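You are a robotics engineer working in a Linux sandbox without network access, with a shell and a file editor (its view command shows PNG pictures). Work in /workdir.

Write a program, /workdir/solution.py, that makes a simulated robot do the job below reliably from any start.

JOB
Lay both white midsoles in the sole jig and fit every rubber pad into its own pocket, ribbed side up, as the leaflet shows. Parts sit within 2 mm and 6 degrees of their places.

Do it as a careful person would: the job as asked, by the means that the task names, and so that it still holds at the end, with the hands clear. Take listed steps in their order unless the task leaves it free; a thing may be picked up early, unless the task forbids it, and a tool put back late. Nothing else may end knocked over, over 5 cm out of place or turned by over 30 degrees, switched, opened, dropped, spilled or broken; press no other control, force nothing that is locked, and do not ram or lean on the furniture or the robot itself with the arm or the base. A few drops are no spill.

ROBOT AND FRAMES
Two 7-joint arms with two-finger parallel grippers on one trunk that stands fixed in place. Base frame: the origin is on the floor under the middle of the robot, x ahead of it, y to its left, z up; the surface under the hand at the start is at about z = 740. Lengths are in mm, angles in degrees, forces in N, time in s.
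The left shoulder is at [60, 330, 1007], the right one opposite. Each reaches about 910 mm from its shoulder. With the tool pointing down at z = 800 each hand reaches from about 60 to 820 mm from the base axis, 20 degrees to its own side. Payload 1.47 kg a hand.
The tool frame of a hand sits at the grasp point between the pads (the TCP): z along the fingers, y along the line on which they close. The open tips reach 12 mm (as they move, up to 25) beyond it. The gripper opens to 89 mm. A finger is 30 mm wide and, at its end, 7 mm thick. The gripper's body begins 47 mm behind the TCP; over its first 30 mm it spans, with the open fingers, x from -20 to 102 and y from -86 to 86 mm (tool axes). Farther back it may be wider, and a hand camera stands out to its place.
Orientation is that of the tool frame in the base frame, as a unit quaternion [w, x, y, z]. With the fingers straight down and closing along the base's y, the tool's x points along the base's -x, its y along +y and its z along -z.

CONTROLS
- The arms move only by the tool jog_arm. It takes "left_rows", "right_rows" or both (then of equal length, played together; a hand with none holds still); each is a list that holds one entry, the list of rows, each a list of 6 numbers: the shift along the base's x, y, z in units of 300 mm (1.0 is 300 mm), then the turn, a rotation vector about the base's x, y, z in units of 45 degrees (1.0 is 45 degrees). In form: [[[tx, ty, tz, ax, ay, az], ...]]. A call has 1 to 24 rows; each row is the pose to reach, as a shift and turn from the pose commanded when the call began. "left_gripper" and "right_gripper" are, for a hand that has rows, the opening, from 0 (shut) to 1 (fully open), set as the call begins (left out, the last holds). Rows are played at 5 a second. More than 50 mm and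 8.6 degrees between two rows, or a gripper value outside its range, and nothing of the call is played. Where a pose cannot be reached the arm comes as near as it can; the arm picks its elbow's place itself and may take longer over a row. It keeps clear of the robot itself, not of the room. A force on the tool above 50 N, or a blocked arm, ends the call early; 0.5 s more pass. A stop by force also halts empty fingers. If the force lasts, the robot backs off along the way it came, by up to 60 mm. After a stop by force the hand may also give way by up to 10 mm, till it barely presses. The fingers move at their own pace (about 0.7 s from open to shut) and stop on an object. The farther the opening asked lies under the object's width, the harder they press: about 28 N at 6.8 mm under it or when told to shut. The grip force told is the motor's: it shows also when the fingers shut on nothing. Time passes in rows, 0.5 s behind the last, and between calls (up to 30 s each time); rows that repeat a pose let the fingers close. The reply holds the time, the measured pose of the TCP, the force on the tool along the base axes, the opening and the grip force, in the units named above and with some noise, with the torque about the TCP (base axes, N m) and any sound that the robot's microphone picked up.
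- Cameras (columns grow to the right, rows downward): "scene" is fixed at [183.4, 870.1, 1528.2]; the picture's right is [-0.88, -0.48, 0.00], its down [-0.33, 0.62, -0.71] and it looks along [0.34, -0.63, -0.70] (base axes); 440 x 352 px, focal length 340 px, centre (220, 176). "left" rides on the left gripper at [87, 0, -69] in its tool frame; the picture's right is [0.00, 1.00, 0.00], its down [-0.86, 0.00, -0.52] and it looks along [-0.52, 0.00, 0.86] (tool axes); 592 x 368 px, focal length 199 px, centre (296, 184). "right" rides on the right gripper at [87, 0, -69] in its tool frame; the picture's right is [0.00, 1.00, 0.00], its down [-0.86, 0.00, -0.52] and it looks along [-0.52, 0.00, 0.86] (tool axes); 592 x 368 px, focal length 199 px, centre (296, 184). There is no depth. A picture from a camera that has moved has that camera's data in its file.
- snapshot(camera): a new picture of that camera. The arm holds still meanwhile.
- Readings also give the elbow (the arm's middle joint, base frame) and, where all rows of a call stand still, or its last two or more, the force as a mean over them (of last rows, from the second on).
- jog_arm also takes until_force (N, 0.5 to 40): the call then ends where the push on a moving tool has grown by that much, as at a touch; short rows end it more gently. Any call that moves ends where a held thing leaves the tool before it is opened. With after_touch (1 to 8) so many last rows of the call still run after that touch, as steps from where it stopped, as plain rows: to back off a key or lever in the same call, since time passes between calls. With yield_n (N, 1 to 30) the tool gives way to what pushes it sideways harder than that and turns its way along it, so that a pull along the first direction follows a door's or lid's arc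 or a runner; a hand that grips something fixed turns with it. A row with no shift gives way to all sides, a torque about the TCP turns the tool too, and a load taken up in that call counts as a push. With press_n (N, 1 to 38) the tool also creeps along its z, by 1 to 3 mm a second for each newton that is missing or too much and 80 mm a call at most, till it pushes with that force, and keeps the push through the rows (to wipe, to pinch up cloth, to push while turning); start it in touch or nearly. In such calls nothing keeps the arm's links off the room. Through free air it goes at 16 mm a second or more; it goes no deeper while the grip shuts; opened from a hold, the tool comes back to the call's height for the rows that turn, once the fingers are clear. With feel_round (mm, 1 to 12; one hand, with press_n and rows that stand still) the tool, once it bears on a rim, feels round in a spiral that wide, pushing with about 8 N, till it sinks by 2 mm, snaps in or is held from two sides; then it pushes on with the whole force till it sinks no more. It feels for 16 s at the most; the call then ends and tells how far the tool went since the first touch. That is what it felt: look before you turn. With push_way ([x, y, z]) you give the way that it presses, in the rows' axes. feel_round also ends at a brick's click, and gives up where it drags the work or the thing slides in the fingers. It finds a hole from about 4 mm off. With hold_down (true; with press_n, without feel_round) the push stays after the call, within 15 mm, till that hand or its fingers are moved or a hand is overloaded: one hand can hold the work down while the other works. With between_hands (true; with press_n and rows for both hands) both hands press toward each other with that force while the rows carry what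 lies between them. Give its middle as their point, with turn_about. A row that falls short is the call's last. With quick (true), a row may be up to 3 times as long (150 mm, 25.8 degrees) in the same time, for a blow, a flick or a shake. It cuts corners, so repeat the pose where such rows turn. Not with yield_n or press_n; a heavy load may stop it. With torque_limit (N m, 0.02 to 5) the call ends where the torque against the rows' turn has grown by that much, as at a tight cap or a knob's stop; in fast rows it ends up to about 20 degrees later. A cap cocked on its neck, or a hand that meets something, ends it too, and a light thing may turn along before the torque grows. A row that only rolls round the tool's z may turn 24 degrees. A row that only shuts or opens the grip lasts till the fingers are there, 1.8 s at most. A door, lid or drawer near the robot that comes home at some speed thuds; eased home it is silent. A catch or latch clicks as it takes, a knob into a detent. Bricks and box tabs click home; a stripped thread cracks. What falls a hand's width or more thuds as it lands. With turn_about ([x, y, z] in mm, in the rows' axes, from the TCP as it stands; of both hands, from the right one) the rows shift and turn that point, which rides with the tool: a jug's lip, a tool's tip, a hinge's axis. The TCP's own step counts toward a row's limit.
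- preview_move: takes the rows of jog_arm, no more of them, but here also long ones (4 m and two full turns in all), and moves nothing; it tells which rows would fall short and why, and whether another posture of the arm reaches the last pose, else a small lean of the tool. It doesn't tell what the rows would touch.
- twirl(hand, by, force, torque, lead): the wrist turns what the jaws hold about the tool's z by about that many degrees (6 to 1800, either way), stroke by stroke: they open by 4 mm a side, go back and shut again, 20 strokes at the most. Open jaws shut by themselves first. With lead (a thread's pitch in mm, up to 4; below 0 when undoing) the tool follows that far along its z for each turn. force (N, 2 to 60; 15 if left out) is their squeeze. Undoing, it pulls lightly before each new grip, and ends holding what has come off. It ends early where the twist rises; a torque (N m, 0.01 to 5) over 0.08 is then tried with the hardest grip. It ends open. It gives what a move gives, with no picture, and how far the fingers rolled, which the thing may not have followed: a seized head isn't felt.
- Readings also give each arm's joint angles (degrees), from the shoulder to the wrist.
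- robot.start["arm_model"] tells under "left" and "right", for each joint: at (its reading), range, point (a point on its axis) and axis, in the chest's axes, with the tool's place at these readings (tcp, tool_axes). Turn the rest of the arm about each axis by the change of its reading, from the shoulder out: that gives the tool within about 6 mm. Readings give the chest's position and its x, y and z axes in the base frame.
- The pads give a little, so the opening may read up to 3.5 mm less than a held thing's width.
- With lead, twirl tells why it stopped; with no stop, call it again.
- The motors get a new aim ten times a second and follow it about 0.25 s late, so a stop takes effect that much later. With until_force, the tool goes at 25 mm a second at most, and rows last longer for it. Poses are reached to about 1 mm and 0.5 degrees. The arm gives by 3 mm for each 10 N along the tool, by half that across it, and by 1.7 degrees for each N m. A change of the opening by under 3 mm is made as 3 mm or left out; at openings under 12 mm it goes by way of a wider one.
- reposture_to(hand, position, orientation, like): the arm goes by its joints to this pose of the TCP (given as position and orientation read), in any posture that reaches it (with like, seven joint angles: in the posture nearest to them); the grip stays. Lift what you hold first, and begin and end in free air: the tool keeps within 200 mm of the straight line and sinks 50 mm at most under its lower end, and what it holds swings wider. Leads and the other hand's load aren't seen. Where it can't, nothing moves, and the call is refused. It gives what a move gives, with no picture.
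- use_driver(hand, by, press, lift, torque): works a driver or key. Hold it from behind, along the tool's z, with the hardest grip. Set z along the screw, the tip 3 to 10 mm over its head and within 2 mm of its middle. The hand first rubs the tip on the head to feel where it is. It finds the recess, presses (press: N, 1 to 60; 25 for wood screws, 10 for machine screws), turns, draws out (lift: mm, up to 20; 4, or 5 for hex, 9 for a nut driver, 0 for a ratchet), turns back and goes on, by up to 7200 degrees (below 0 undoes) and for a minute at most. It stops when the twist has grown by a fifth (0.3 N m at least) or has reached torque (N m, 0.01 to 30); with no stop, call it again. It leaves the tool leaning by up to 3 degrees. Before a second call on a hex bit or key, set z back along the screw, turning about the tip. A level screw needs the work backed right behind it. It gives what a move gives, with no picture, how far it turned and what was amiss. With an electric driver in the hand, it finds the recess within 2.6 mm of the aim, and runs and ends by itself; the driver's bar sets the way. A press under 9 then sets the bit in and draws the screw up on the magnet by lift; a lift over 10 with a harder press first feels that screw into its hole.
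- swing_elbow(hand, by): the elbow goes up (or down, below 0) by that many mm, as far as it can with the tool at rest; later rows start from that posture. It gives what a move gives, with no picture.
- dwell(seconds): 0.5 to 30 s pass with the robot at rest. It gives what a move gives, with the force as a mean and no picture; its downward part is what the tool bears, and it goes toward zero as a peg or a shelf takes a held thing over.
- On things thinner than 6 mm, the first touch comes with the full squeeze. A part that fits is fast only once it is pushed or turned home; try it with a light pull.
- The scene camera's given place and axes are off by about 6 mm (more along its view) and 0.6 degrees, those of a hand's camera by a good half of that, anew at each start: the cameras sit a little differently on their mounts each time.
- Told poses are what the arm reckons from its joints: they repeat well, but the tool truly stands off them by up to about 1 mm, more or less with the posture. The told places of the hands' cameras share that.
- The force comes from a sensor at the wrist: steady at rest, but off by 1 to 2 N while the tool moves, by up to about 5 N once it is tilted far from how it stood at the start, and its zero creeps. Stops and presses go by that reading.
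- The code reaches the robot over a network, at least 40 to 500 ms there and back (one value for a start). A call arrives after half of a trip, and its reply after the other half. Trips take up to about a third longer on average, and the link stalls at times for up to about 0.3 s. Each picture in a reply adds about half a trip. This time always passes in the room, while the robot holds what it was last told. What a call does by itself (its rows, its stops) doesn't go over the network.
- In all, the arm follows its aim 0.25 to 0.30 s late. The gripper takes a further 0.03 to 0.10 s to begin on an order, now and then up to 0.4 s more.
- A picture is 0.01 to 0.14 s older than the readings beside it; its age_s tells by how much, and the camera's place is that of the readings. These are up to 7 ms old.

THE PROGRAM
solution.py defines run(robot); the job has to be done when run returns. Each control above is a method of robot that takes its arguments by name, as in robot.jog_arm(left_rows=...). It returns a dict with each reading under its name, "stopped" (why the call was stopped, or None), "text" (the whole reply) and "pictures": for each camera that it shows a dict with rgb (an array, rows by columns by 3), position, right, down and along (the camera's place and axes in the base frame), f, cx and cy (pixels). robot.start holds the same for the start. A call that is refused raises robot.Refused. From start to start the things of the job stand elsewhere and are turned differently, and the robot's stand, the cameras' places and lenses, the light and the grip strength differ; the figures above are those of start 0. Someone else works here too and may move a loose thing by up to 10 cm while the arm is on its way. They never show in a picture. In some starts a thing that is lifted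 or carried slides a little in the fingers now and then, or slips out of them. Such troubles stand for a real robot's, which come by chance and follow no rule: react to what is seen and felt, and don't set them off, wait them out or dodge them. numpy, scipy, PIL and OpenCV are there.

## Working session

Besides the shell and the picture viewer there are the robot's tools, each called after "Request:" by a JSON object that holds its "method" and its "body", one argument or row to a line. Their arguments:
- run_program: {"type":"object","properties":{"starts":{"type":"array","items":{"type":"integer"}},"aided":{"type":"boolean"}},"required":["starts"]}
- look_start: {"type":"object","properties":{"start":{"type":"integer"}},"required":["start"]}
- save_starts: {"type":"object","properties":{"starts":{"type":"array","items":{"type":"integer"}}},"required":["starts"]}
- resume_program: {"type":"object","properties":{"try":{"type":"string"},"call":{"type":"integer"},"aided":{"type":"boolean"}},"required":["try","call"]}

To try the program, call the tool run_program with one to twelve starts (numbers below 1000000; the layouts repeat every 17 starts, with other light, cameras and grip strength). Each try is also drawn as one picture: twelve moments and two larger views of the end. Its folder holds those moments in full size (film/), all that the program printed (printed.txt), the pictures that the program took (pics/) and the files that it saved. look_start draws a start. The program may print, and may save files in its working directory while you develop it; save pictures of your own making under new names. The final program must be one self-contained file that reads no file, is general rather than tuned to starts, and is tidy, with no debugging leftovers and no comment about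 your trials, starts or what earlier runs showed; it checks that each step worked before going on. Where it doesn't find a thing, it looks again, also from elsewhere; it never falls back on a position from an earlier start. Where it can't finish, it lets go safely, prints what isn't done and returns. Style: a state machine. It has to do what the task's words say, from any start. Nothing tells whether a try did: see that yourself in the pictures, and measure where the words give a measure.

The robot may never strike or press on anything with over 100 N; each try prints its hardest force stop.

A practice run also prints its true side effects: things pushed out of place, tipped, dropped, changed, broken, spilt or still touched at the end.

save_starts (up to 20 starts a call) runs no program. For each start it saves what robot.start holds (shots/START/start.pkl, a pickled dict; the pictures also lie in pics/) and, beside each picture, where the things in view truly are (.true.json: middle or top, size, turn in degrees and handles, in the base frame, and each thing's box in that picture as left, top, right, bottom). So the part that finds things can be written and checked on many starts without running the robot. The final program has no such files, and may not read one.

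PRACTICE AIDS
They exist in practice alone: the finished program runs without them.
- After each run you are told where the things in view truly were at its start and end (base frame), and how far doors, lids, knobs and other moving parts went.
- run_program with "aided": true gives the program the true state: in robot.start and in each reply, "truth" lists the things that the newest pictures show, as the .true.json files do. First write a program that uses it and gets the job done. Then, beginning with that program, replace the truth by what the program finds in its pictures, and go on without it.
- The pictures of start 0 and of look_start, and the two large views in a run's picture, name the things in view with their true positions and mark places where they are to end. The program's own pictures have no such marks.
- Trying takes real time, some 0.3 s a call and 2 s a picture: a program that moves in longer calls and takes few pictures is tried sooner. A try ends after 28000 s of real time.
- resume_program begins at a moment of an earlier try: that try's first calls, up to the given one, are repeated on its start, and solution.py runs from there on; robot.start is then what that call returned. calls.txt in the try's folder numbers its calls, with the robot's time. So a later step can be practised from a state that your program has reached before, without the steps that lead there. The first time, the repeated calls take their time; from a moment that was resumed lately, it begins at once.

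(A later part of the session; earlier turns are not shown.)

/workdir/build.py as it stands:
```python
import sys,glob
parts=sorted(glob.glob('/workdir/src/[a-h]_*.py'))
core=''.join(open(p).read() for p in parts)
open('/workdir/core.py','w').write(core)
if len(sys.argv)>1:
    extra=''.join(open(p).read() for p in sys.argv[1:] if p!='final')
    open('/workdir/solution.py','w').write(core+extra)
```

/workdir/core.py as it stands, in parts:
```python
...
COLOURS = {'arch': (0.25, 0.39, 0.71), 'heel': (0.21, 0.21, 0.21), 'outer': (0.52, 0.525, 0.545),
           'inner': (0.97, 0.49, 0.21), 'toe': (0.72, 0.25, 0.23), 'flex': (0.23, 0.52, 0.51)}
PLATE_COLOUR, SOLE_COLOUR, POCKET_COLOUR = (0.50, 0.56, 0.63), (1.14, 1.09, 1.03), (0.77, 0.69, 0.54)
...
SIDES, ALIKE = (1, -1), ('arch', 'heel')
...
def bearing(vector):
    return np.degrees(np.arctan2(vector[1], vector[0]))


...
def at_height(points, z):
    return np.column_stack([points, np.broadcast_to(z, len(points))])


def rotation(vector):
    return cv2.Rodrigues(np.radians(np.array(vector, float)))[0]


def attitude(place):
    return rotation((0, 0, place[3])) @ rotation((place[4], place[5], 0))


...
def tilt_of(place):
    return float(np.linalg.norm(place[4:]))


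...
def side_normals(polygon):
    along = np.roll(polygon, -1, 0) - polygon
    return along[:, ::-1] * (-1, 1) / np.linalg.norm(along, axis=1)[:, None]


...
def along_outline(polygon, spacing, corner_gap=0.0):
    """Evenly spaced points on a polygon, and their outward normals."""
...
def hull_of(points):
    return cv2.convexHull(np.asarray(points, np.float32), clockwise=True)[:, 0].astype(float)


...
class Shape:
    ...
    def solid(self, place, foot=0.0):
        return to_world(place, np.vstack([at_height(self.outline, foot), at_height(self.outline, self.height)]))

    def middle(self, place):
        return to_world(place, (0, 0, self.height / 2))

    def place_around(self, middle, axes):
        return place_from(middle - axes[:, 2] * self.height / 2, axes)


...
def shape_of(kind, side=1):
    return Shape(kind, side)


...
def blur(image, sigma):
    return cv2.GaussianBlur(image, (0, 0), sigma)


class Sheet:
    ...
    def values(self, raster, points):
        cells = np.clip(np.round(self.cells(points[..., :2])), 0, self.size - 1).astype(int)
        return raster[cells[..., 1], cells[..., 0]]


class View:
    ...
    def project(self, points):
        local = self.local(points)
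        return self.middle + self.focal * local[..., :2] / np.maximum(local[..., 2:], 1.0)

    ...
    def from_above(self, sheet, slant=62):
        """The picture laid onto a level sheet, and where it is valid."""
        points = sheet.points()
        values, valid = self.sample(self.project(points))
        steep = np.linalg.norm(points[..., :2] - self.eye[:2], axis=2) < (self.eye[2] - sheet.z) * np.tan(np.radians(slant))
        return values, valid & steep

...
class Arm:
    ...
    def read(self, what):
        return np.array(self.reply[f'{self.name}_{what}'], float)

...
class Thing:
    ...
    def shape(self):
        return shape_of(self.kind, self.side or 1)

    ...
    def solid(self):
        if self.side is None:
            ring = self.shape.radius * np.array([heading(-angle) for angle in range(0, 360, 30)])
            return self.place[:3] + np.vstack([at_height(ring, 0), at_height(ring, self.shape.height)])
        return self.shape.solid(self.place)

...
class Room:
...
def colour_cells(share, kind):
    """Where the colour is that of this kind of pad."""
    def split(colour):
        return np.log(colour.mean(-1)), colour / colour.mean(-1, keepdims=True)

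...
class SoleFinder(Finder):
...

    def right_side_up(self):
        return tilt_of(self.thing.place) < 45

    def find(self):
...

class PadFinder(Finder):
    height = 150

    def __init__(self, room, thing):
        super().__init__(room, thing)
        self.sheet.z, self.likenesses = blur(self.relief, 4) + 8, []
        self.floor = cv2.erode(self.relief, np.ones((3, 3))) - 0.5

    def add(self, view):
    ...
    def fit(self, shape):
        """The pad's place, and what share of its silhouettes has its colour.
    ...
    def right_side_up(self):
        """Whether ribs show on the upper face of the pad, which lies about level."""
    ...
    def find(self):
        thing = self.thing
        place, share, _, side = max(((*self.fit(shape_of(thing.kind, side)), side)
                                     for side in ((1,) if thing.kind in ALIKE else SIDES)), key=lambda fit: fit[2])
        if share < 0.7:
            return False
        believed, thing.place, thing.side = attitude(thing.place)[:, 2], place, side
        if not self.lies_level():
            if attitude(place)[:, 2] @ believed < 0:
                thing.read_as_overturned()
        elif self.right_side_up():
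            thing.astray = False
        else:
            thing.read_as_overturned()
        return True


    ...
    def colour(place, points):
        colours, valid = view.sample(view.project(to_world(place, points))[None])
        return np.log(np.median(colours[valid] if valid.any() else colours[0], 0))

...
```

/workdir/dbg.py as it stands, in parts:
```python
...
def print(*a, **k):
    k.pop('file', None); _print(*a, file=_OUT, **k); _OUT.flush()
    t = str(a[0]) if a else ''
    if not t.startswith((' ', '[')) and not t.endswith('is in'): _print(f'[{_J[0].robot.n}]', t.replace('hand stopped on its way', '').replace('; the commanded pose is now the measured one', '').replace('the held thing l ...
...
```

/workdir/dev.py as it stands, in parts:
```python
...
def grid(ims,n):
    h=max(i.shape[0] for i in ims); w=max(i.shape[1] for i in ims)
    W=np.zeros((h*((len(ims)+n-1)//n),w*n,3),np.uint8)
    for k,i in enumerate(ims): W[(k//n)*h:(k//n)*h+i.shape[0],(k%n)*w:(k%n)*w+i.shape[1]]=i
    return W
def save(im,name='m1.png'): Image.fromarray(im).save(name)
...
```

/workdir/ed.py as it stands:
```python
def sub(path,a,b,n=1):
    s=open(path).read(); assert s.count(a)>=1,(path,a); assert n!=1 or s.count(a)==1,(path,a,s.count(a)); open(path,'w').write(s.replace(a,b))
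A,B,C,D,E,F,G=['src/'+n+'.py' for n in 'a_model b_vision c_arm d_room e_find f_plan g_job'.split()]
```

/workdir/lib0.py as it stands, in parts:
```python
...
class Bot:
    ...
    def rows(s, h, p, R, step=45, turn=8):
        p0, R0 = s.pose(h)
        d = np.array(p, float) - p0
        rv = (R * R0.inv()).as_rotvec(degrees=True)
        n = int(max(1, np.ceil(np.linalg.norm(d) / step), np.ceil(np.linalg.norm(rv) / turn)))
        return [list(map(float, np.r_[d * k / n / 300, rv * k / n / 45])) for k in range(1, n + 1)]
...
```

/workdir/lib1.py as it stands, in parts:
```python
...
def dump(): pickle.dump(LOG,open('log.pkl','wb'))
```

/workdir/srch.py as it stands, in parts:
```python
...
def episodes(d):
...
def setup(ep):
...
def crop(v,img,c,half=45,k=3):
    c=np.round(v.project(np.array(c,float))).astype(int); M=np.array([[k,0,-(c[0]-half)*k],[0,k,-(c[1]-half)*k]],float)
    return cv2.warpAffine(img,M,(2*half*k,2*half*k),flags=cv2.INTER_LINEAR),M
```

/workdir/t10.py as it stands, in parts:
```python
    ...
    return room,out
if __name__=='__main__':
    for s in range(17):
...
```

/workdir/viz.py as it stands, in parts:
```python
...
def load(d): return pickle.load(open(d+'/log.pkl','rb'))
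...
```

```bash
cd /workdir && cat src/b_vision.py; cat lg.py st.py
```

```text
# ---------------------------------------------------------------- seeing

Fit = namedtuple('Fit', 'place quality count misfit')
# Points of a model, the pixels where they were found, the pixel normals, how clear each is, pixels per mm, polarity.
Trace = namedtuple('Trace', 'points pixels across weight scale rise')


def fill(mask, polygon, value):
    cv2.fillPoly(mask, [np.round(np.clip(polygon, -2e4, 2e4) * 16).astype(np.int32)], value, cv2.LINE_8, 4)


def blur(image, sigma):
    return cv2.GaussianBlur(image, (0, 0), sigma)


class Sheet:
    """A level square raster in the base frame; columns run along x, rows along y."""

    def __init__(self, centre, half, z, cell):
        self.cell, self.z, self.size = cell, z, 2 * int(half / cell) + 1
        self.origin = np.asarray(centre[:2], float) - cell * (self.size // 2)

    def points(self):
        x, y = np.meshgrid(*(start + self.cell * np.arange(self.size) for start in self.origin))
        return np.dstack([x, y, np.full_like(x, self.z)])

    def cells(self, xy):
        return (np.asarray(xy) - self.origin) / self.cell

    def xy(self, column, row):
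        return self.origin + self.cell * np.array([column, row], float)

    def values(self, raster, points):
        cells = np.clip(np.round(self.cells(points[..., :2])), 0, self.size - 1).astype(int)
        return raster[cells[..., 1], cells[..., 0]]


class View:
    """A picture with its camera, corrected for how the camera sits on its mount."""

    def __init__(self, picture, told, mount):
        self.rgb = picture['rgb'].astype(np.float32)
        self.free = np.ones(self.rgb.shape[:2], np.uint8)
        self.focal, self.middle = picture['f'], np.array([picture['cx'], picture['cy']]) - 0.5
        self.told = told
        self.eye, self.axes = self.camera(mount)

    def camera(self, mount):
        eye, axes = self.told
        return eye + mount[:3] @ axes, rotation(mount[3:]) @ axes

    def local(self, points):
        return (points - self.eye) @ self.axes.T

    def project(self, points):
        local = self.local(points)
        return self.middle + self.focal * local[..., :2] / np.maximum(local[..., 2:], 1.0)

    def hide(self, solid, margin=2):
        """Marks what a convex solid covers as not to be used."""
        cover = np.zeros_like(self.free)
        fill(cover, hull_of(self.project(solid)), 1)
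        self.free = self.free & (cv2.dilate(cover, np.ones((2 * margin + 1,) * 2, np.uint8)) == 0)

    def sample(self, pixels):
        grid = np.clip(pixels, -9, 9999).astype(np.float32)
        values = cv2.remap(self.rgb, grid, None, cv2.INTER_CUBIC, borderMode=cv2.BORDER_REPLICATE)
        return np.maximum(values, 1.0), cv2.remap(self.free, grid, None, cv2.INTER_NEAREST) > 0

    def from_above(self, sheet, slant=62):
        """The picture laid onto a level sheet, and where it is valid."""
        points = sheet.points()
        values, valid = self.sample(self.project(points))
        steep = np.linalg.norm(points[..., :2] - self.eye[:2], axis=2) < (self.eye[2] - sheet.z) * np.tan(np.radians(slant))
        return values, valid & steep

    def trace(self, edges, place, reach):
        """Looks for edges within reach of where they should be."""
        return Trace(*map(np.concatenate, zip(*(self._trace(edge, place, reach) for edge in edges))))

    def _trace(self, edge, place, reach):
        normals = at_height(edge.normals, 0) @ attitude(place).T
        facing = ((self.eye - to_world(place, at_height(edge.points, edge.z))) * normals).sum(1) > 0
        points = at_height(edge.points, np.where(facing, edge.foot, edge.z))
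        world = to_world(place, points)
        pixels = self.project(world)
        tangent = self.project(world + np.cross(attitude(place)[:, 2], normals) * 0.2) - pixels
        across = tangent[:, ::-1] * (1, -1) / (np.linalg.norm(tangent, axis=1)[:, None] + 1e-9)
        scale = ((self.project(world + normals * 0.2) - pixels) * across).sum(1) / 0.2
        across, scale = across * np.sign(scale)[:, None], np.abs(scale)
        limit = np.clip(reach * scale, 1.2, 20)
        steps = np.arange(-np.ceil(limit.max()) - 4, np.ceil(limit.max()) + 4.1, 0.25)
        colours, valid = self.sample(pixels[:, None] + steps[:, None] * across[:, None])
        values = colours @ edge.channel / colours.mean((1, 2))[:, None]
        rise = np.full(len(points), {'rise': 1.0, 'fall': -1.0}.get(edge.look, 0.0))
        if rise.any():
            answer = gaussian_filter1d(values, 3.0, order=1) * 8 * rise[:, None]
        else:
            sigma = 4 * np.clip(0.6 * np.median(scale), 0.8, 2)
            answer = gaussian_filter1d(values, sigma, order=2) * sigma ** 2 * (2 if edge.look == 'dark' else -2)
        spread = np.abs(steps) / limit[:, None]
        best = np.where(spread <= 1, answer * (1 - 0.4 * spread ** 2), -9).argmax(1)
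        before, peak, after = (answer[np.arange(len(best)), best + k] for k in (-1, 0, 1))
        offset = steps[best] + 0.25 * np.clip((after - before) / (2 * np.maximum(2 * peak - before - after, 1e-9)), -1, 1)
        seen = (valid | (np.abs(steps) > np.minimum(limit, 3)[:, None] + 1)).all(1) & valid[np.arange(len(best)), best]
        weight = np.clip((peak - 0.015) / 0.05, 0, 1)
        return [part[seen] for part in (points, pixels + offset[:, None] * across, across, weight, scale, rise)]


def fit_edges(views, edges, start, spread, reaches, turn=0.0):
    """Moves a model from start until its edges meet those in the pictures.

    spread is the doubt in each number of the place, with x and y turned by `turn`. Blur makes dark things look a
    little larger or smaller; that swell, in pixels, is found along with the place.
    """
    ways = np.diag(np.maximum([*spread, 0.4], 1e-4))
    ways[:2, :2] = turned(ways[:2, :2], turn)
    first, steps = np.r_[start, 0.0], np.zeros(7)

    def gaps(found, at):
        return np.concatenate([((view.project(to_world(at[:6], trace.points)) - trace.pixels) * trace.across).sum(1)
                               + at[6] * trace.rise for view, trace in zip(views, found)])

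    for reach in (*reaches, None):
        guess = first + steps @ ways
        found = [view.trace(edges, guess[:6], reach or 2.2) for view in views]
        weight, scale = np.concatenate([(trace.weight, trace.scale) for trace in found], 1)
        if weight.sum() < 12:
            return Fit(guess[:6], 0.0, len(weight), 9.0)
        for _ in range(3 if reach else 0):
            guess = first + steps @ ways
            gap = gaps(found, guess)
            slope = np.column_stack([(gaps(found, guess + 0.01 * way) - gap) / 0.01 for way in ways])
            trust = weight / (1 + (gap / np.maximum(0.3 * reach * scale, 0.4)) ** 2) * 100 / weight.sum()
            steps = steps - np.linalg.solve(slope.T @ (slope * trust[:, None]) + np.eye(7), slope.T @ (trust * gap) + steps)
    gap = np.abs(gaps(found, guess)) / np.maximum(scale, 1.3)
    return Fit(guess[:6], float(np.mean((gap < 0.6) & (weight > 0.3))), len(gap),
               float(np.average(np.minimum(gap, 1.2) ** 2, weights=weight)))


def band_pass(image, valid, fine, coarse):
    mask = valid.astype(np.float32)
    return mask * (blur(image * mask, fine) / (blur(mask, fine) + 1e-6)
                   - blur(image * mask, coarse) / (blur(mask, coarse) + 1e-6))


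@lru_cache(maxsize=None)
def pattern(shape, cell, coarse):
    """How a part looks from above after band_pass, and the area that counts; drawn four times finer."""
    sheet = Sheet((0, 0), shape.radius + 4 * coarse, 0, cell / 4)
    image, area = np.zeros((2, sheet.size, sheet.size), np.float32)
    for polygon, shade in shape.shades:
        fill(image, sheet.cells(polygon), shade)
    fill(area, sheet.cells(shape.outline), 1)
    area = cv2.dilate(area, cv2.getStructuringElement(cv2.MORPH_ELLIPSE, (2 * int(1.2 * coarse / sheet.cell) + 1,) * 2))
    return (blur(image, 3.5) - blur(image, coarse / sheet.cell)) * area, area


def match(image, valid, shape, sheet, yaws, coarse):
    """Slides and turns a part's pattern over an image on the sheet: (score, place) for each yaw, the best first."""
    image = np.clip(band_pass(image.astype(np.float32), valid, 0.7, coarse / sheet.cell), -0.25, 0.25)
    fine, area = pattern(shape, sheet.cell, coarse)
    half = int((shape.radius + 1.5 * coarse) / sheet.cell)
    results = []
    for yaw in yaws:
        c, s = 4 * heading(yaw)
        warp = np.array([[c, s, len(fine) // 2 - half * (c + s)], [-s, c, len(fine) // 2 - half * (c - s)]])
        kernel, support = (cv2.warpAffine(part, warp, (2 * half + 1,) * 2, flags=cv2.INTER_LINEAR | cv2.WARP_INVERSE_MAP)
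                           for part in (fine, area))
        energy = cv2.filter2D(image ** 2 + 1e-4, -1, support, borderType=cv2.BORDER_CONSTANT)
        score = cv2.filter2D(image, -1, kernel, borderType=cv2.BORDER_CONSTANT)
        score /= np.sqrt(np.maximum(energy, 1e-4 * support.sum()) * (kernel ** 2).sum())
        _, best, _, cell = cv2.minMaxLoc(score)
        results.append((best, flat_place(sheet.xy(*cell), sheet.z - shape.height, yaw)))
    return sorted(results, key=lambda result: -result[0])
from viz import *
np.set_printoptions(linewidth=200,suppress=True,precision=2)
def shots(d): return [l for l in pickle.load(open(d+'/log.pkl','rb')) if l['kind']=='shot']
def fits(d): return [l for l in pickle.load(open(d+'/log.pkl','rb')) if l['kind']=='fit']
def view(l): return mkview(l,l['mount'] if l['mount'].any() else None)
def big(v,k=2.2,gain=1.3): return cv2.resize(np.clip(v.rgb*gain*(0.6+0.4*v.free[...,None]),0,255).astype(np.uint8),None,fx=k,fy=k,interpolation=cv2.INTER_CUBIC)
from lg import *
class Fake: pass
def state(d,call):
    l=[l for l in shots('runs/'+d) if l['call']>=call][0]
    room=Room(); room.table=l['table']; room.jig=l['jig']; room.middle=l['jig']; room.soles=l['soles']; room.fitted=l['fitted']; room.leaflet=l['leaflet']; thing=None
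    for k,s,p,me in l['loose']:
        t=Thing(k,p.copy(),s); room.loose.append(t)
        if me: thing=t
    r=Fake(); r.start=pickle.load(open('shots/0/start.pkl','rb')); arms=[Arm(r,n) for n in('left','right')]
    for a in arms:
        if a.name==l['hand']:
            a.reply=l['reply']; a.aim=a.unwound(a.pose); arm=a
    return room,arms,arm,thing,l
```

```bash
cd /workdir && cat > t40.py <<'E'
from srch import *
import sys
d='runs/'+sys.argv[1]; eps=episodes(d); ims=[]
for i in map(int,sys.argv[2:]):
    ep=eps[i]; f,tr=setup(ep); print(i,ep[0]['call'],tr['name'],tr['centre'],tr['tilt'],'near',f.near)
    fits=[(*f.fit(shape_of(f.thing.kind,s)),s) for s in SIDES]
    for p,sh,sc,s in fits: print('  ',s,p,round(sh,2),round(sc))
    p,sh,sc,s=max(fits,key=lambda x:x[2]); S=shape_of(f.thing.kind,s)
    for v,lk in zip(f.views,f.likenesses):
        for img in (np.clip(v.rgb*1.3,0,255).astype(np.uint8),np.repeat(((lk+1)*127).astype(np.uint8)[...,None],3,2)):
            im,M=crop(v,img,tr['centre'],40,3)
            px=v.project(S.solid(p))@M[:,:2].T+M[:,2]
            im=np.ascontiguousarray(im); cv2.polylines(im,[np.round(hull_of(px)).astype(np.int32)],True,(255,0,0),1); ims.append(im)
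dev.save(dev.grid(ims,6))
E
python t40.py 031_start29 0 2 3 5 8 | cut -c1-200
```

```text
0 211 outer ball pad [489.0, 315.0, 745.0] 180 near [489.6  314.03 749.55]
   1 [491.81 314.79 746.74 -58.91  18.16 -12.07] 0.94 2906
   -1 [491.65 313.1  746.8  -33.94   3.38 -25.25] 0.94 2914
2 246 outer ball pad [458.0, 343.0, 754.0] 90 near [455.88 340.38 748.11]
   1 [ 456.51  335.63  752.73  173.4   -16.34 -168.19] 0.81 2151
   -1 [461.21 335.3  744.16 -16.77   0.14 -17.2 ] 0.83 2245
3 276 outer ball pad [458.0, 343.0, 754.0] 90 near [464.11 324.9  748.11]
   1 [462.45 334.27 744.22  59.28 -11.01 -11.37] 0.69 1378
   -1 [ 465.16  347.56  762.12  143.32 -100.7    13.8 ] 0.75 1489
5 309 outer ball pad [442.0, 199.0, 754.0] 90 near [438.95 197.2  748.11]
   1 [442.4  194.64 743.89  84.81 -14.88  -7.06] 0.8 2108
   -1 [441.29 193.3  740.62 -21.7    1.98  -1.17] 0.83 2247
8 412 outer ball pad [442.0, 199.0, 754.0] 90 near [445.34 200.76 748.11]
   1 [ 441.58  195.82  753.23  -57.95 -154.92  -49.13] 0.88 2554
   -1 [443.51 197.71 743.19 156.31 -13.37   4.57] 0.88 2563
```

View /workdir/m1.png

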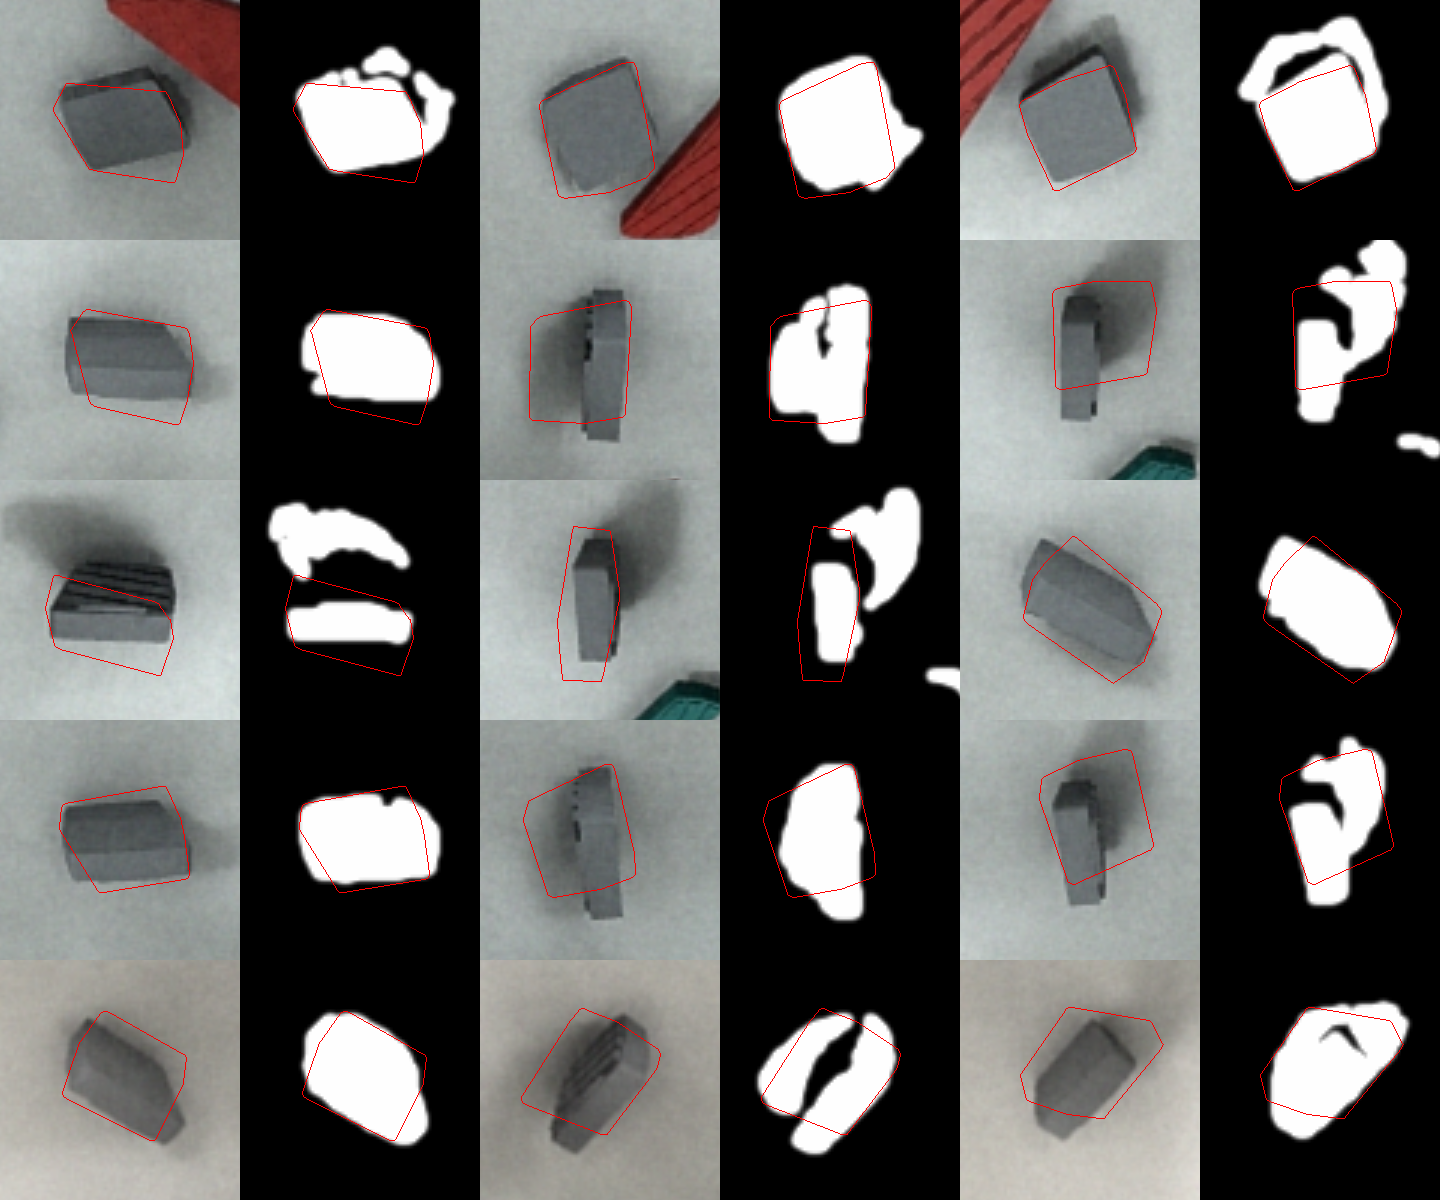

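```bash
cd /workdir && cat > t41.py <<'E'
from srch import *
import glob,os
out=[]
for d in sorted(glob.glob('runs/0*')):
    if not os.path.exists(d+'/log.pkl'): continue
    try: eps=episodes(d)
    except Exception as e: print(d,'ERR',e); continue
    for i,ep in enumerate(eps):
        try: f,tr=setup(ep)
        except Exception as e: print(d,i,'ERR',repr(e)[:60]); continue
        if f.thing.kind=='sole': continue
        off=np.linalg.norm(np.array(tr['centre'])-f.near)
        print(d[5:],i,ep[0]['call'],len(ep),f.thing.kind,tr['centre'],tr['tilt'],'off',round(off))
        out.append((d[5:],i,ep,tr))
print(tr)
pickle.dump(out,open('episodes.pkl','wb'))
E
python t41.py | cut -c1-420; cat drops.py
```

```text
runs/003_start0 ERR 'kind'
runs/004_start0 ERR 'kind'
runs/005_start15 ERR 'kind'
runs/006_start15 ERR 'kind'
runs/007_start15 ERR 'kind'
runs/008_start15 ERR 'kind'
runs/009_start1 ERR string indices must be integers, not 'str'
runs/010_start1 ERR string indices must be integers, not 'str'
runs/011_start0 ERR string indices must be integers, not 'str'
runs/011_start11 ERR string indices must be integers, not 'str'
runs/011_start13 ERR string indices must be integers, not 'str'
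runs/011_start14 ERR string indices must be integers, not 'str'
runs/011_start16 ERR string indices must be integers, not 'str'
runs/011_start2 ERR string indices must be integers, not 'str'
runs/011_start3 ERR string indices must be integers, not 'str'
runs/011_start4 ERR string indices must be integers, not 'str'
runs/011_start5 ERR string indices must be integers, not 'str'
runs/011_start6 ERR string indices must be integers, not 'str'
runs/011_start8 ERR string indices must be integers, not 'str'
runs/011_start9 ERR string indices must be integers, not 'str'
016_start3 2 117 3 arch [545.0, -2.0, 745.0] 0 off 9
016_start3 3 139 3 arch [550.0, 8.0, 745.0] 0 off 8
016_start3 4 201 3 heel [522.0, 232.0, 775.0] 0 off 9
016_start3 5 219 3 heel [520.0, 340.0, 745.0] 0 off 8
016_start3 6 239 3 heel [521.0, 329.0, 745.0] 0 off 8
016_start3 7 319 3 outer [621.0, 87.0, 772.0] 12 off 1
016_start3 8 386 3 inner [639.0, 142.0, 775.0] 0 off 3
016_start3 9 403 3 inner [640.0, -20.0, 745.0] 0 off 3
016_start3 10 423 3 inner [633.0, 132.0, 775.0] 0 off 2
016_start3 11 442 3 inner [641.0, -19.0, 745.0] 0 off 3
016_start3 12 460 3 inner [640.0, -21.0, 745.0] 0 off 3
016_start3 13 479 3 inner [637.0, -22.0, 745.0] 0 off 3
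016_start3 14 496 3 inner [640.0, -18.0, 745.0] 0 off 3
016_start3 15 572 3 toe [612.0, -17.0, 745.0] 180 off 7
016_start4 2 119 3 arch [595.0, 95.0, 753.0] 90 off 10
016_start4 3 137 3 arch [597.0, 142.0, 753.0] 90 off 11
016_start4 4 152 3 arch [622.0, 145.0, 753.0] 90 off 5
016_start4 5 174 3 arch [602.0, 182.0, 745.0] 180 off 9
016_start4 6 190 3 arch [601.0, 180.0, 745.0] 180 off 9
016_start4 7 209 3 arch [621.0, 214.0, 762.0] 90 off 23
016_start4 8 228 3 arch [640.0, 173.0, 745.0] 0 off 7
016_start4 9 249 3 arch [607.0, 109.0, 745.0] 0 off 8
016_start4 10 267 3 arch [599.0, 140.0, 745.0] 0 off 7
016_start4 11 326 3 heel [558.0, -169.0, 753.0] 18 off 11
016_start4 12 344 3 heel [561.0, -220.0, 745.0] 0 off 8
016_start4 13 365 3 heel [560.0, -220.0, 745.0] 0 off 7
016_start4 14 466 3 outer [622.0, -114.0, 770.0] 0 off 3
016_start4 15 480 3 outer [621.0, -114.0, 770.0] 0 off 4
016_start4 16 493 3 outer [622.0, -114.0, 770.0] 0 off 4
016_start4 17 505 3 outer [622.0, -113.0, 770.0] 0 off 4
016_start4 18 518 3 outer [622.0, -113.0, 770.0] 0 off 4
016_start4 19 531 3 outer [622.0, -113.0, 770.0] 0 off 4
016_start4 20 544 3 outer [623.0, -114.0, 770.0] 0 off 4
016_start4 21 559 3 outer [622.0, -201.0, 745.0] 0 off 4
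016_start4 22 602 3 inner [603.0, -162.0, 753.0] 48 off 3
016_start4 23 620 3 inner [600.0, -217.0, 745.0] 0 off 4
016_start4 24 637 3 inner [600.0, -218.0, 745.0] 0 off 4
016_start4 25 657 3 inner [621.0, -75.0, 775.0] 0 off 2
016_start4 26 673 3 inner [620.0, -220.0, 745.0] 0 off 4
016_start4 27 690 3 inner [618.0, -218.0, 745.0] 0 off 4
016_start4 28 704 3 inner [610.0, -222.0, 745.0] 0 off 4
016_start4 29 721 3 inner [601.0, -218.0, 745.0] 0 off 4
016_start4 30 868 3 toe [624.0, -234.0, 745.0] 180 off 7
016_start4 31 887 3 toe [622.0, -237.0, 745.0] 180 off 7
016_start4 32 907 3 toe [598.0, -254.0, 752.0] 90 off 6
016_start4 33 924 3 toe [599.0, -264.0, 752.0] 90 off 11
016_start4 34 939 3 toe [629.0, -176.0, 745.0] 180 off 6
016_start4 35 956 3 toe [622.0, -221.0, 745.0] 180 off 6
016_start4 36 974 3 toe [643.0, -228.0, 745.0] 180 off 7
016_start4 37 992 3 toe [641.0, -219.0, 745.0] 180 off 6
016_start4 38 1010 3 toe [640.0, -254.0, 752.0] 90 off 8
016_start4 39 1028 3 toe [640.0, -265.0, 752.0] 90 off 5
016_start4 40 1047 3 toe [617.0, -296.0, 745.0] 0 off 5
016_start4 41 1069 3 toe [620.0, -264.0, 745.0] 0 off 5
016_start4 42 1156 3 flex [576.0, 22.0, 780.0] 0 off 20
016_start4 43 1176 3 flex [580.0, 137.0, 745.0] 0 off 19
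016_start4 44 1226 3 flex [656.0, 4.0, 773.0] 5 off 20
016_start4 45 1244 3 flex [661.0, 141.0, 745.0] 0 off 19
016_start4 46 1260 3 flex [658.0, 137.0, 745.0] 0 off 19
016_start4 47 1278 3 flex [656.0, 144.0, 745.0] 0 off 20
016_start4 48 1296 3 flex [659.0, 142.0, 745.0] 0 off 21
016_start4 49 1314 3 flex [659.0, 143.0, 745.0] 0 off 17
016_start4 50 1331 3 flex [659.0, 145.0, 745.0] 0 off 19
016_start4 51 1345 3 flex [659.0, 144.0, 745.0] 0 off 19
016_start4 52 1361 3 flex [657.0, 142.0, 745.0] 0 off 18
016_start4 53 1379 3 flex [657.0, 141.0, 745.0] 0 off 19
016_start4 54 1396 3 flex [658.0, 142.0, 745.0] 0 off 19
016_start4 55 1412 3 flex [658.0, 141.0, 745.0] 0 off 18
016_start4 56 1429 3 flex [658.0, 142.0, 745.0] 0 off 19
016_start4 57 1447 3 flex [657.0, 142.0, 745.0] 0 off 18
016_start4 58 1464 3 flex [655.0, 142.0, 745.0] 0 off 19
016_start4 59 1482 3 flex [655.0, 143.0, 745.0] 0 off 19
021_start0 0 145 3 arch [561.0, -16.0, 745.0] 0 off 8
021_start0 1 436 3 toe [603.0, 384.0, 745.0] 0 off 6
021_start0 2 608 3 flex [586.0, -101.0, 745.0] 0 off 21
021_start11 3 370 3 toe [606.0, 179.0, 745.0] 0 off 5
021_start11 4 501 3 toe [596.0, 151.0, 749.0] 90 off 7
021_start11 5 520 3 toe [598.0, 165.0, 749.0] 90 off 8
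021_start11 6 537 3 toe [599.0, 165.0, 749.0] 90 off 9
021_start11 7 554 3 toe [600.0, 166.0, 749.0] 90 off 10
021_start11 8 571 3 toe [599.0, 165.0, 749.0] 90 off 9
021_start11 9 588 3 toe [600.0, 165.0, 749.0] 90 off 13
021_start11 10 605 3 toe [599.0, 165.0, 749.0] 90 off 9
021_start11 11 622 3 toe [600.0, 164.0, 749.0] 90 off 9
021_start11 12 639 3 toe [599.0, 166.0, 749.0] 90 off 9
021_start11 13 656 3 toe [599.0, 164.0, 749.0] 90 off 8
021_start11 14 672 3 toe [599.0, 165.0, 749.0] 90 off 7
021_start11 15 687 3 toe [610.0, 144.0, 749.0] 90 off 6
021_start11 16 704 3 toe [601.0, 144.0, 749.0] 90 off 7
021_start11 17 719 3 toe [596.0, 131.0, 749.0] 90 off 7
021_start11 18 734 3 toe [597.0, 117.0, 749.0] 90 off 4
021_start11 19 752 3 toe [603.0, 144.0, 749.0] 90 off 10
021_start11 20 767 3 toe [594.0, 122.0, 745.0] 180 off 5
021_start11 21 786 3 toe [605.0, 157.0, 752.0] 90 off 16
021_start11 22 803 3 toe [602.0, 162.0, 752.0] 90 off 5
021_start13 0 158 3 arch [618.0, -52.0, 775.0] 13 off 9
021_start13 1 174 3 arch [620.0, -169.0, 745.0] 0 off 8
021_start16 3 268 3 outer [645.0, -62.0, 753.0] 38 off 4
021_start16 4 284 3 outer [640.0, -98.0, 745.0] 0 off 3
021_start16 5 401 3 toe [813.0, 388.0, 745.0] 0 off 6
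024_start11 0 4 3 toe [598.0, 165.0, 749.0] 90 off 8
024_start11 1 15 3 toe [605.0, 152.0, 745.0] 180 off 6
024_start11 2 32 3 toe [538.0, 225.0, 745.0] 0 off 6
024_start11 3 117 3 flex [654.0, -147.0, 757.0] 0 off 20
024_start11 4 134 3 flex [660.0, -221.0, 745.0] 0 off 16
024_start11 5 154 3 flex [656.0, -70.0, 775.0] 0 off 19
024_start11 6 173 3 flex [657.0, -218.0, 745.0] 0 off 17
025_start13 0 132 3 flex [540.0, -171.0, 745.0] 0 off 19
031_start29 0 211 3 outer [489.0, 315.0, 745.0] 180 off 5
031_start29 1 228 3 outer [458.0, 351.0, 745.0] 180 off 3
031_start29 2 246 3 outer [458.0, 343.0, 754.0] 90 off 7
031_start29 3 276 3 outer [458.0, 343.0, 754.0] 90 off 20
031_start29 4 286 3 outer [449.0, 327.0, 745.0] 180 off 3
031_start29 5 309 3 outer [442.0, 199.0, 754.0] 90 off 7
031_start29 6 338 3 outer [864.0, -382.0, 745.0] 0 off 451
031_start29 7 368 3 outer [864.0, -382.0, 745.0] 0 off 9
031_start29 8 412 3 outer [442.0, 199.0, 754.0] 90 off 7
031_start29 9 445 3 outer [622.0, -63.0, 770.0] 0 off 516
031_start29 10 474 3 outer [622.0, -63.0, 770.0] 0 off 423
031_start29 11 503 3 outer [622.0, -63.0, 770.0] 0 off 13
031_start29 12 534 3 outer [442.0, 199.0, 754.0] 90 off 8
031_start29 13 565 3 outer [622.0, -63.0, 770.0] 0 off 13
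031_start29 14 595 3 outer [622.0, -63.0, 770.0] 0 off 103
031_start29 15 623 3 outer [442.0, 199.0, 754.0] 90 off 723
031_start29 16 652 3 outer [442.0, 199.0, 754.0] 90 off 725
031_start29 17 683 3 outer [622.0, -63.0, 770.0] 0 off 412
031_start29 18 712 3 outer [622.0, -63.0, 770.0] 0 off 454
031_start32 4 276 3 heel [451.0, 122.0, 775.0] 0 off 10
031_start32 5 291 3 heel [341.0, 122.0, 745.0] 0 off 7
031_start32 6 383 3 outer [582.0, 215.0, 745.0] 0 off 3
031_start33 0 107 3 arch [519.0, 257.0, 745.0] 0 off 8
031_start33 1 156 3 arch [392.0, -221.0, 745.0] 0 off 8
031_start33 2 409 3 flex [623.0, 63.0, 768.0] 38 off 7
031_start33 3 427 3 flex [621.0, -121.0, 745.0] 0 off 19
{'name': 'flex pad', 'centre': [621.0, -121.0, 745.0], 'size': [68.0, 32.0, 10.0], 'yaw': -61.0, 'tilt': 0, 'foot_top_z': [740.0, 750.0]}


# ---- development only: lets go of a carried part on the way
_RNG = np.random.default_rng(int(time.time())); _DROPS = Counter()
def _drop(s, j, k):
    key = j.arm.name + '_rows'
    if j.state != 'carry' or not j.load or key not in k or j.plan.side is None: return None
    rows = k[key][0]; pts = j.arm.aim.xyz + 300 * np.array(rows)[:, :3]
    near = [i for i, p in enumerate(pts) if np.abs(turned(p[:2] - j.room.jig[:2], -j.room.jig[3])).max() < 150 and i > 0]
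    if len(rows) < 4 or not near or _DROPS[j.thing.kind] >= 2 or _RNG.random() > 0.75: return None
    _DROPS[j.thing.kind] += 1
    i = int(_RNG.choice(near))
    s.r.jog_arm(**{key: [rows[:i]]}); s.n += 2
    base = np.array(rows[i - 1])
    more = [(np.array(r) - base).tolist() for r in rows[i:i + 3]]
    more = [[*r[:3], 0, 0, 0] for r in more]
    r = s.r.jog_arm(**{key: [more], j.arm.name + '_gripper': min(1.0, (j.arm.opening + 14) / 88.9)})
    s.last = r; r = dict(r); r['stopped'] = 'INJECTED'
    return r
_HOOK.append(_drop)
```

```bash
cd /workdir && cp -r src bak/src_$(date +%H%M) && cat > t42.py <<'E'
from srch import *
import sys,time
from multiprocessing import Pool
E=pickle.load(open('episodes.pkl','rb'))
def one(k):
    d,i,ep,tr=E[k]; f,tr=setup(ep); t0=time.time(); real=np.linalg.norm(np.array(tr['centre'])-f.near)<30
    ok=f.find(); t=f.thing; m=t.shape.middle(t.place); e=m-tr['centre']; tl=tilt_of(t.place)
    te=abs(min(tl,180-tl)-min(tr['tilt'],180-tr['tilt']))
    flip=(tl>90)!=(tr['tilt']>90) and abs(tr['tilt']-90)>30
    return d,i,t.kind,real,ok,e,tl,tr['tilt'],te,flip,time.time()-t0,getattr(f,'dbg','')
if __name__=='__main__':
    kinds=sys.argv[1].split(',') if len(sys.argv)>1 and sys.argv[1]!='all' else None
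    ks=[k for k,x in enumerate(E) if not kinds or x[2][0]['thing'][0] in kinds]
    with Pool(2) as p: R=p.map(one,ks)
    bad=0; errs=[]
    for d,i,kind,real,ok,e,tl,tt,te,flip,dt,dbg in R:
        b=(real and (not ok or np.linalg.norm(e)>4 or te>8 or flip)) or (ok and not real); bad+=b
        if real and ok: errs.append([np.linalg.norm(e),te])
        if b or len(sys.argv)>2: print('BAD' if b else '   ',d,i,kind,'real' if real else 'none',ok,np.round(e) if real else '',round(tl),tt,dbg)
    print(len(R),'bad',bad,'mean err',np.mean(errs,0),'time',np.mean([r[10] for r in R]))
E
OMP_NUM_THREADS=1 python t42.py all | cut -c1-200
```

```text
BAD 016_start3 10 inner real True [-0.  0.  3.] 17 0 
BAD 016_start4 3 arch real True [-1.  0.  5.] 87 90 
BAD 016_start4 7 arch real True [-1.  6.  9.] 113 90 
BAD 016_start4 15 outer real True [1. 1. 5.] 21 0 
BAD 016_start4 22 inner real True [1. 1. 1.] 40 48 
BAD 016_start4 25 inner real True [ 1. -1.  3.] 16 0 
BAD 016_start4 33 toe real True [2. 1. 5.] 94 90 
BAD 016_start4 39 toe real True [1. 0. 2.] 82 90 
BAD 016_start4 44 flex real True [ 0. -1.  2.] 19 5 
BAD 021_start11 14 toe real True [-1.  1.  0.] 76 90 
BAD 021_start11 16 toe real True [1. 2. 1.] 74 90 
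BAD 021_start11 17 toe real True [1. 2. 0.] 73 90 
BAD 021_start11 19 toe real True [1. 1. 0.] 77 90 
BAD 021_start11 21 toe real True [-1.  1.  3.] 105 90 
BAD 021_start13 0 arch real True [1. 1. 2.] 22 13 
BAD 024_start11 0 toe real True [-1.  0.  3.] 76 90 
BAD 024_start11 5 flex real True [-0.  2.  2.] 30 0 
BAD 031_start29 0 outer real True [ 1. -1.  6.] 25 180 
BAD 031_start29 2 outer real True [ 2. -7. -9.] 0 90 
BAD 031_start29 3 outer real True [4. 1. 7.] 78 90 
BAD 031_start29 5 outer real True [-1. -6. -9.] 0 90 
BAD 031_start29 8 outer real True [ 1. -2. -9.] 0 90 
BAD 031_start29 11 outer real False [ 14. -43. -25.] 0 0 
BAD 031_start29 12 outer real True [ 2. -5. -9.] 0 90 
BAD 031_start29 13 outer real False [ 56. -44. -25.] 0 0 
134 bad 25 mean err [1.85 5.84] time 1.221818781610745
```

```bash
cd /workdir && python - <<'E'
from ed import *
s=open(E).read()
a=s.index("class PadFinder(Finder):"); b=s.index("    def right_side_up(self):\n        \"\"\"Whether ribs show")
new='''def sharp_edges(view):
    """For each pixel, how much of a sharp edge it is (0 to 1) along the columns and rows. A shadow's edge is soft."""
    logs = np.log(view.rgb + 8)
    fine, coarse = (np.stack(np.gradient(blur(logs, sigma), axis=(1, 0))) for sigma in (0.9, 2.6))
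    size = np.linalg.norm(fine, axis=0) + 1e-6
    strength = np.clip((size - np.linalg.norm(coarse, axis=0)) / EDGE_FULL, 0, 1)
    best = strength.argmax(2)[None, ..., None]
    return np.take_along_axis(fine * strength / size, best, 3)[..., 0] * view.free


def resting_poses(shape):
    """The ways in which a pad can rest on a level top: (axes, height of its middle)."""
    poses = [(np.diag([way, 1.0, way]), shape.height / 2) for way in (1, -1)]
    hull = hull_of(shape.outline)
    for corner, after, normal in zip(hull, np.roll(hull, -1, 0), side_normals(hull)):
        if np.linalg.norm(after - corner) > 6:
            poses.append((rotation((90, 0, 0)) @ rotation((0, 0, -90 - bearing(normal))), corner @ normal))
    return poses


EDGE_FULL, EDGE_WORTH, MARGIN, GREY_WORTH = 0.04, 8.0, 0.9, 1.0


class PadFinder(Finder):
    height = 150

    def __init__(self, room, thing):
        super().__init__(room, thing)
        self.sheet.z, self.likenesses = blur(self.relief, 4) + 8, []
        self.floor = cv2.erode(self.relief, np.ones((3, 3))) - 0.5
        self.random, self.evidence = np.random.default_rng(0), []

    def add(self, view):
        """Takes in a picture, and moves `near` to where a patch of the pad's colour shows best in all so far."""
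        super().add(view)
        self.likenesses.append(self.likeness(view))
        points = self.sheet.points()
        mean = np.mean([cv2.remap(image, view.project(points).astype(np.float32), None, cv2.INTER_LINEAR)
                        for view, image in zip(self.views, self.likenesses)], 0)
        _, most, _, (column, row) = cv2.minMaxLoc(blur(mean, 4) - 0.5 * (blur(mean, 16) + 1))
        if most > -0.2:
            self.near = points[row, column]

    def likeness(self, view):
        """For each pixel: 1 where it has the pad's colour, -1 where not, 0 where it is hidden."""
        kind, (colours, valid) = self.thing.kind, view.from_above(self.sheet, 75)
        share = blur(view.rgb + 1, 0.8) / np.median(colours[valid & (self.relief < self.room.table + 1)], 0)
        cells = colour_cells(share, kind)
        if kind == 'outer':
            off = [np.ptp(np.log(share / colour), axis=2) for colour in (COLOURS[kind], PLATE_COLOUR, SOLE_COLOUR)]
            cells = (np.argmin(off, 0) == 0) & (off[0] < 0.25) & (share.mean(2) < 0.66)
        cells = cv2.morphologyEx(cells.astype(np.float32), cv2.MORPH_OPEN, np.ones((3, 3)))
        return np.clip(6 * (blur(cells, 1.2) - 0.2), -1, 1) * view.free

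    def rate(self, shape, middles, axes):
        """Rates many poses at once by the colour within their silhouettes and the edges along them, less a fine for
        sinking into things. Also tells what share of the silhouettes has the pad's colour."""
        rim, normals = along_outline(shape.outline, 3)
        around, up = middles[:, None] + rim @ axes[:, :, :2].transpose(0, 2, 1), axes[:, None, :, 2] * shape.height
        inside = area = along = 0
        for view, (sums, edges) in zip(self.views, self.evidence):
            eyes = np.einsum('nj,njk->nk', view.eye - middles, axes)
            facing = eyes[:, :2] @ normals.T > (rim * normals).sum(1)
            pixels = view.project(around + np.where(facing == (eyes[:, 2:] > 0), -0.47, 0.47)[..., None] * up)
            steps = np.roll(pixels, -1, 1) - pixels
            steps *= np.sign((pixels[..., :1] * steps[..., 1:]).sum(1, keepdims=True)) * (1, 1)
            pixels = ((pixels + np.roll(pixels, -1, 1)) / 2).astype(np.float32)
            area += (pixels[..., 0] * steps[..., 1]).sum(1)
            inside += (cv2.remap(sums, pixels - np.float32((0.5, 0)), None, cv2.INTER_LINEAR, borderMode=cv2.BORDER_REPLICATE) * steps[..., 1]).sum(1)
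            across = cv2.remap(edges, pixels, None, cv2.INTER_LINEAR)
            along += np.abs(across[..., 0] * steps[..., 1] - across[..., 1] * steps[..., 0]).sum(1)
        skin = np.hstack([around - up / 2, around + up / 2, (around + middles[:, None] - up)[:, ::2] / 2])
        sunk = np.clip(self.sheet.values(self.floor, skin) - skin[..., 2], 0, 5).mean(1)
        return inside + EDGE_WORTH * along - 0.7 * sunk * area, (1 + inside / area) / 2

    def improve(self, shape, middles, axes, freedom, kept):
        """Takes the best of many poses and improves them by ever smaller random steps: (score, share, place)."""
        brood, best = 30, np.argsort(-self.rate(shape, middles, axes)[0])[:kept]
        for step in np.geomspace(3, 0.3, 30):
            noise = self.random.normal(size=(kept * brood, 6)) * step * freedom
            noise[::brood] = 0
            middles = np.repeat(middles[best], brood, 0) + noise[:, :3]
            axes = Rotation.from_rotvec(4 * noise[:, 3:], degrees=True).as_matrix() @ np.repeat(axes[best], brood, 0)
            score, share = self.rate(shape, middles, axes)
            best = score.reshape(kept, brood).argmax(1) + brood * np.arange(kept)
        top = score.argmax()
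        return score[top], share[top], shape.place_around(middles[top], axes[top])

    def fit(self, shape):
        """The pad's place, and what share of its silhouettes has its colour. Poses in which it rests on the table
        are preferred."""
        self.evidence = []
        for view, likeness in zip(self.views, self.likenesses):
            sums = np.cumsum(likeness, 1, np.float32)
            column = int(np.clip(view.project(self.near)[0], 0, sums.shape[1] - 1))
            self.evidence.append((sums - sums[:, [column]], np.dstack(sharp_edges(view)).astype(np.float32)))
        count, fits = 4000, []
        yaws = Rotation.from_rotvec(self.random.uniform(0, 2 * np.pi, (count, 1)) * (0, 0, 1)).as_matrix()
        middles = self.near + self.random.normal(size=(count, 3)) * (shape.radius / 4, shape.radius / 4, 6)
        for axes, height in resting_poses(shape):
            fits.append(self.improve(shape, at_height(middles[:1000, :2], self.room.table + height), yaws[:1000] @ axes, (1, 1, 0, 0, 0, 1), 5))
        tilts = self.random.normal(size=(count, 3)) * (1, 1, 0) * self.random.choice((0.1, 0.4, 1.0), (count, 1))
        for axes, _ in resting_poses(shape)[:2]:
            score, share, place = self.improve(shape, middles, Rotation.from_rotvec(tilts).as_matrix() @ yaws @ axes, 1, 24)
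            fits.append((score - (1 - MARGIN) * abs(score), share, place))
        self.dbg = [round(f[0]) for f in fits], round(max(fits, key=lambda fit: fit[0])[1], 2)
        return max(fits, key=lambda fit: fit[0])[1:]

'''
s=s[:a]+new+s[b:]
s=s.replace("""        place, share, _, side = max(((*self.fit(shape_of(thing.kind, side)), side)
                                     for side in ((1,) if thing.kind in ALIKE else SIDES)), key=lambda fit: fit[2])
""","""        share, place = self.fit(shape_of(thing.kind))
""").replace("attitude(thing.place)[:, 2], place, side","attitude(thing.place)[:, 2], place, 1")
open(E,'w').write(s)
E
python build.py; OMP_NUM_THREADS=1 python t42.py all | cut -c1-200
```

```text
BAD 016_start3 10 inner real True [0. 1. 1.] 12 0 ([-6330, -6153, -6, -688, 196, -180, -536, 6728, 6693], np.float64(1.0))
BAD 016_start4 7 arch real False [-0.  1.  0.] 90 90 ([-320, -309, 846, 2149, 825, 4078, 3486, 3493], np.float64(0.67))
BAD 024_start11 5 flex real True [-0.  2. -1.] 18 0 ([-10377, -9948, -754, 930, -6121, 245, -6102, 7810, 7441], np.float64(0.97))
BAD 031_start29 0 outer real True [ 0. -0.  0.] 0 180 ([4178, 4615, 2521, 2474, 2730, 2552, 2625, 4299, 4455], np.float64(0.99))
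BAD 031_start29 7 outer real False [1. 3. 0.] 0 0 ([4115, 4523, 2159, 2194, 2884, 2394, 2438, 3727, 4128], np.float64(0.68))
BAD 031_start29 11 outer none True  72 0 ([-14416, -1862, -6015, -5524, -6372, -5687, -6411, 20306, 19125], np.float64(0.77))
BAD 031_start29 14 outer none True  4 0 ([-6392, -5946, -2219, -2242, -2947, -2482, -2292, 5481, 5426], np.float64(0.94))
134 bad 7 mean err [0.84 0.69] time 2.602714040386143
```

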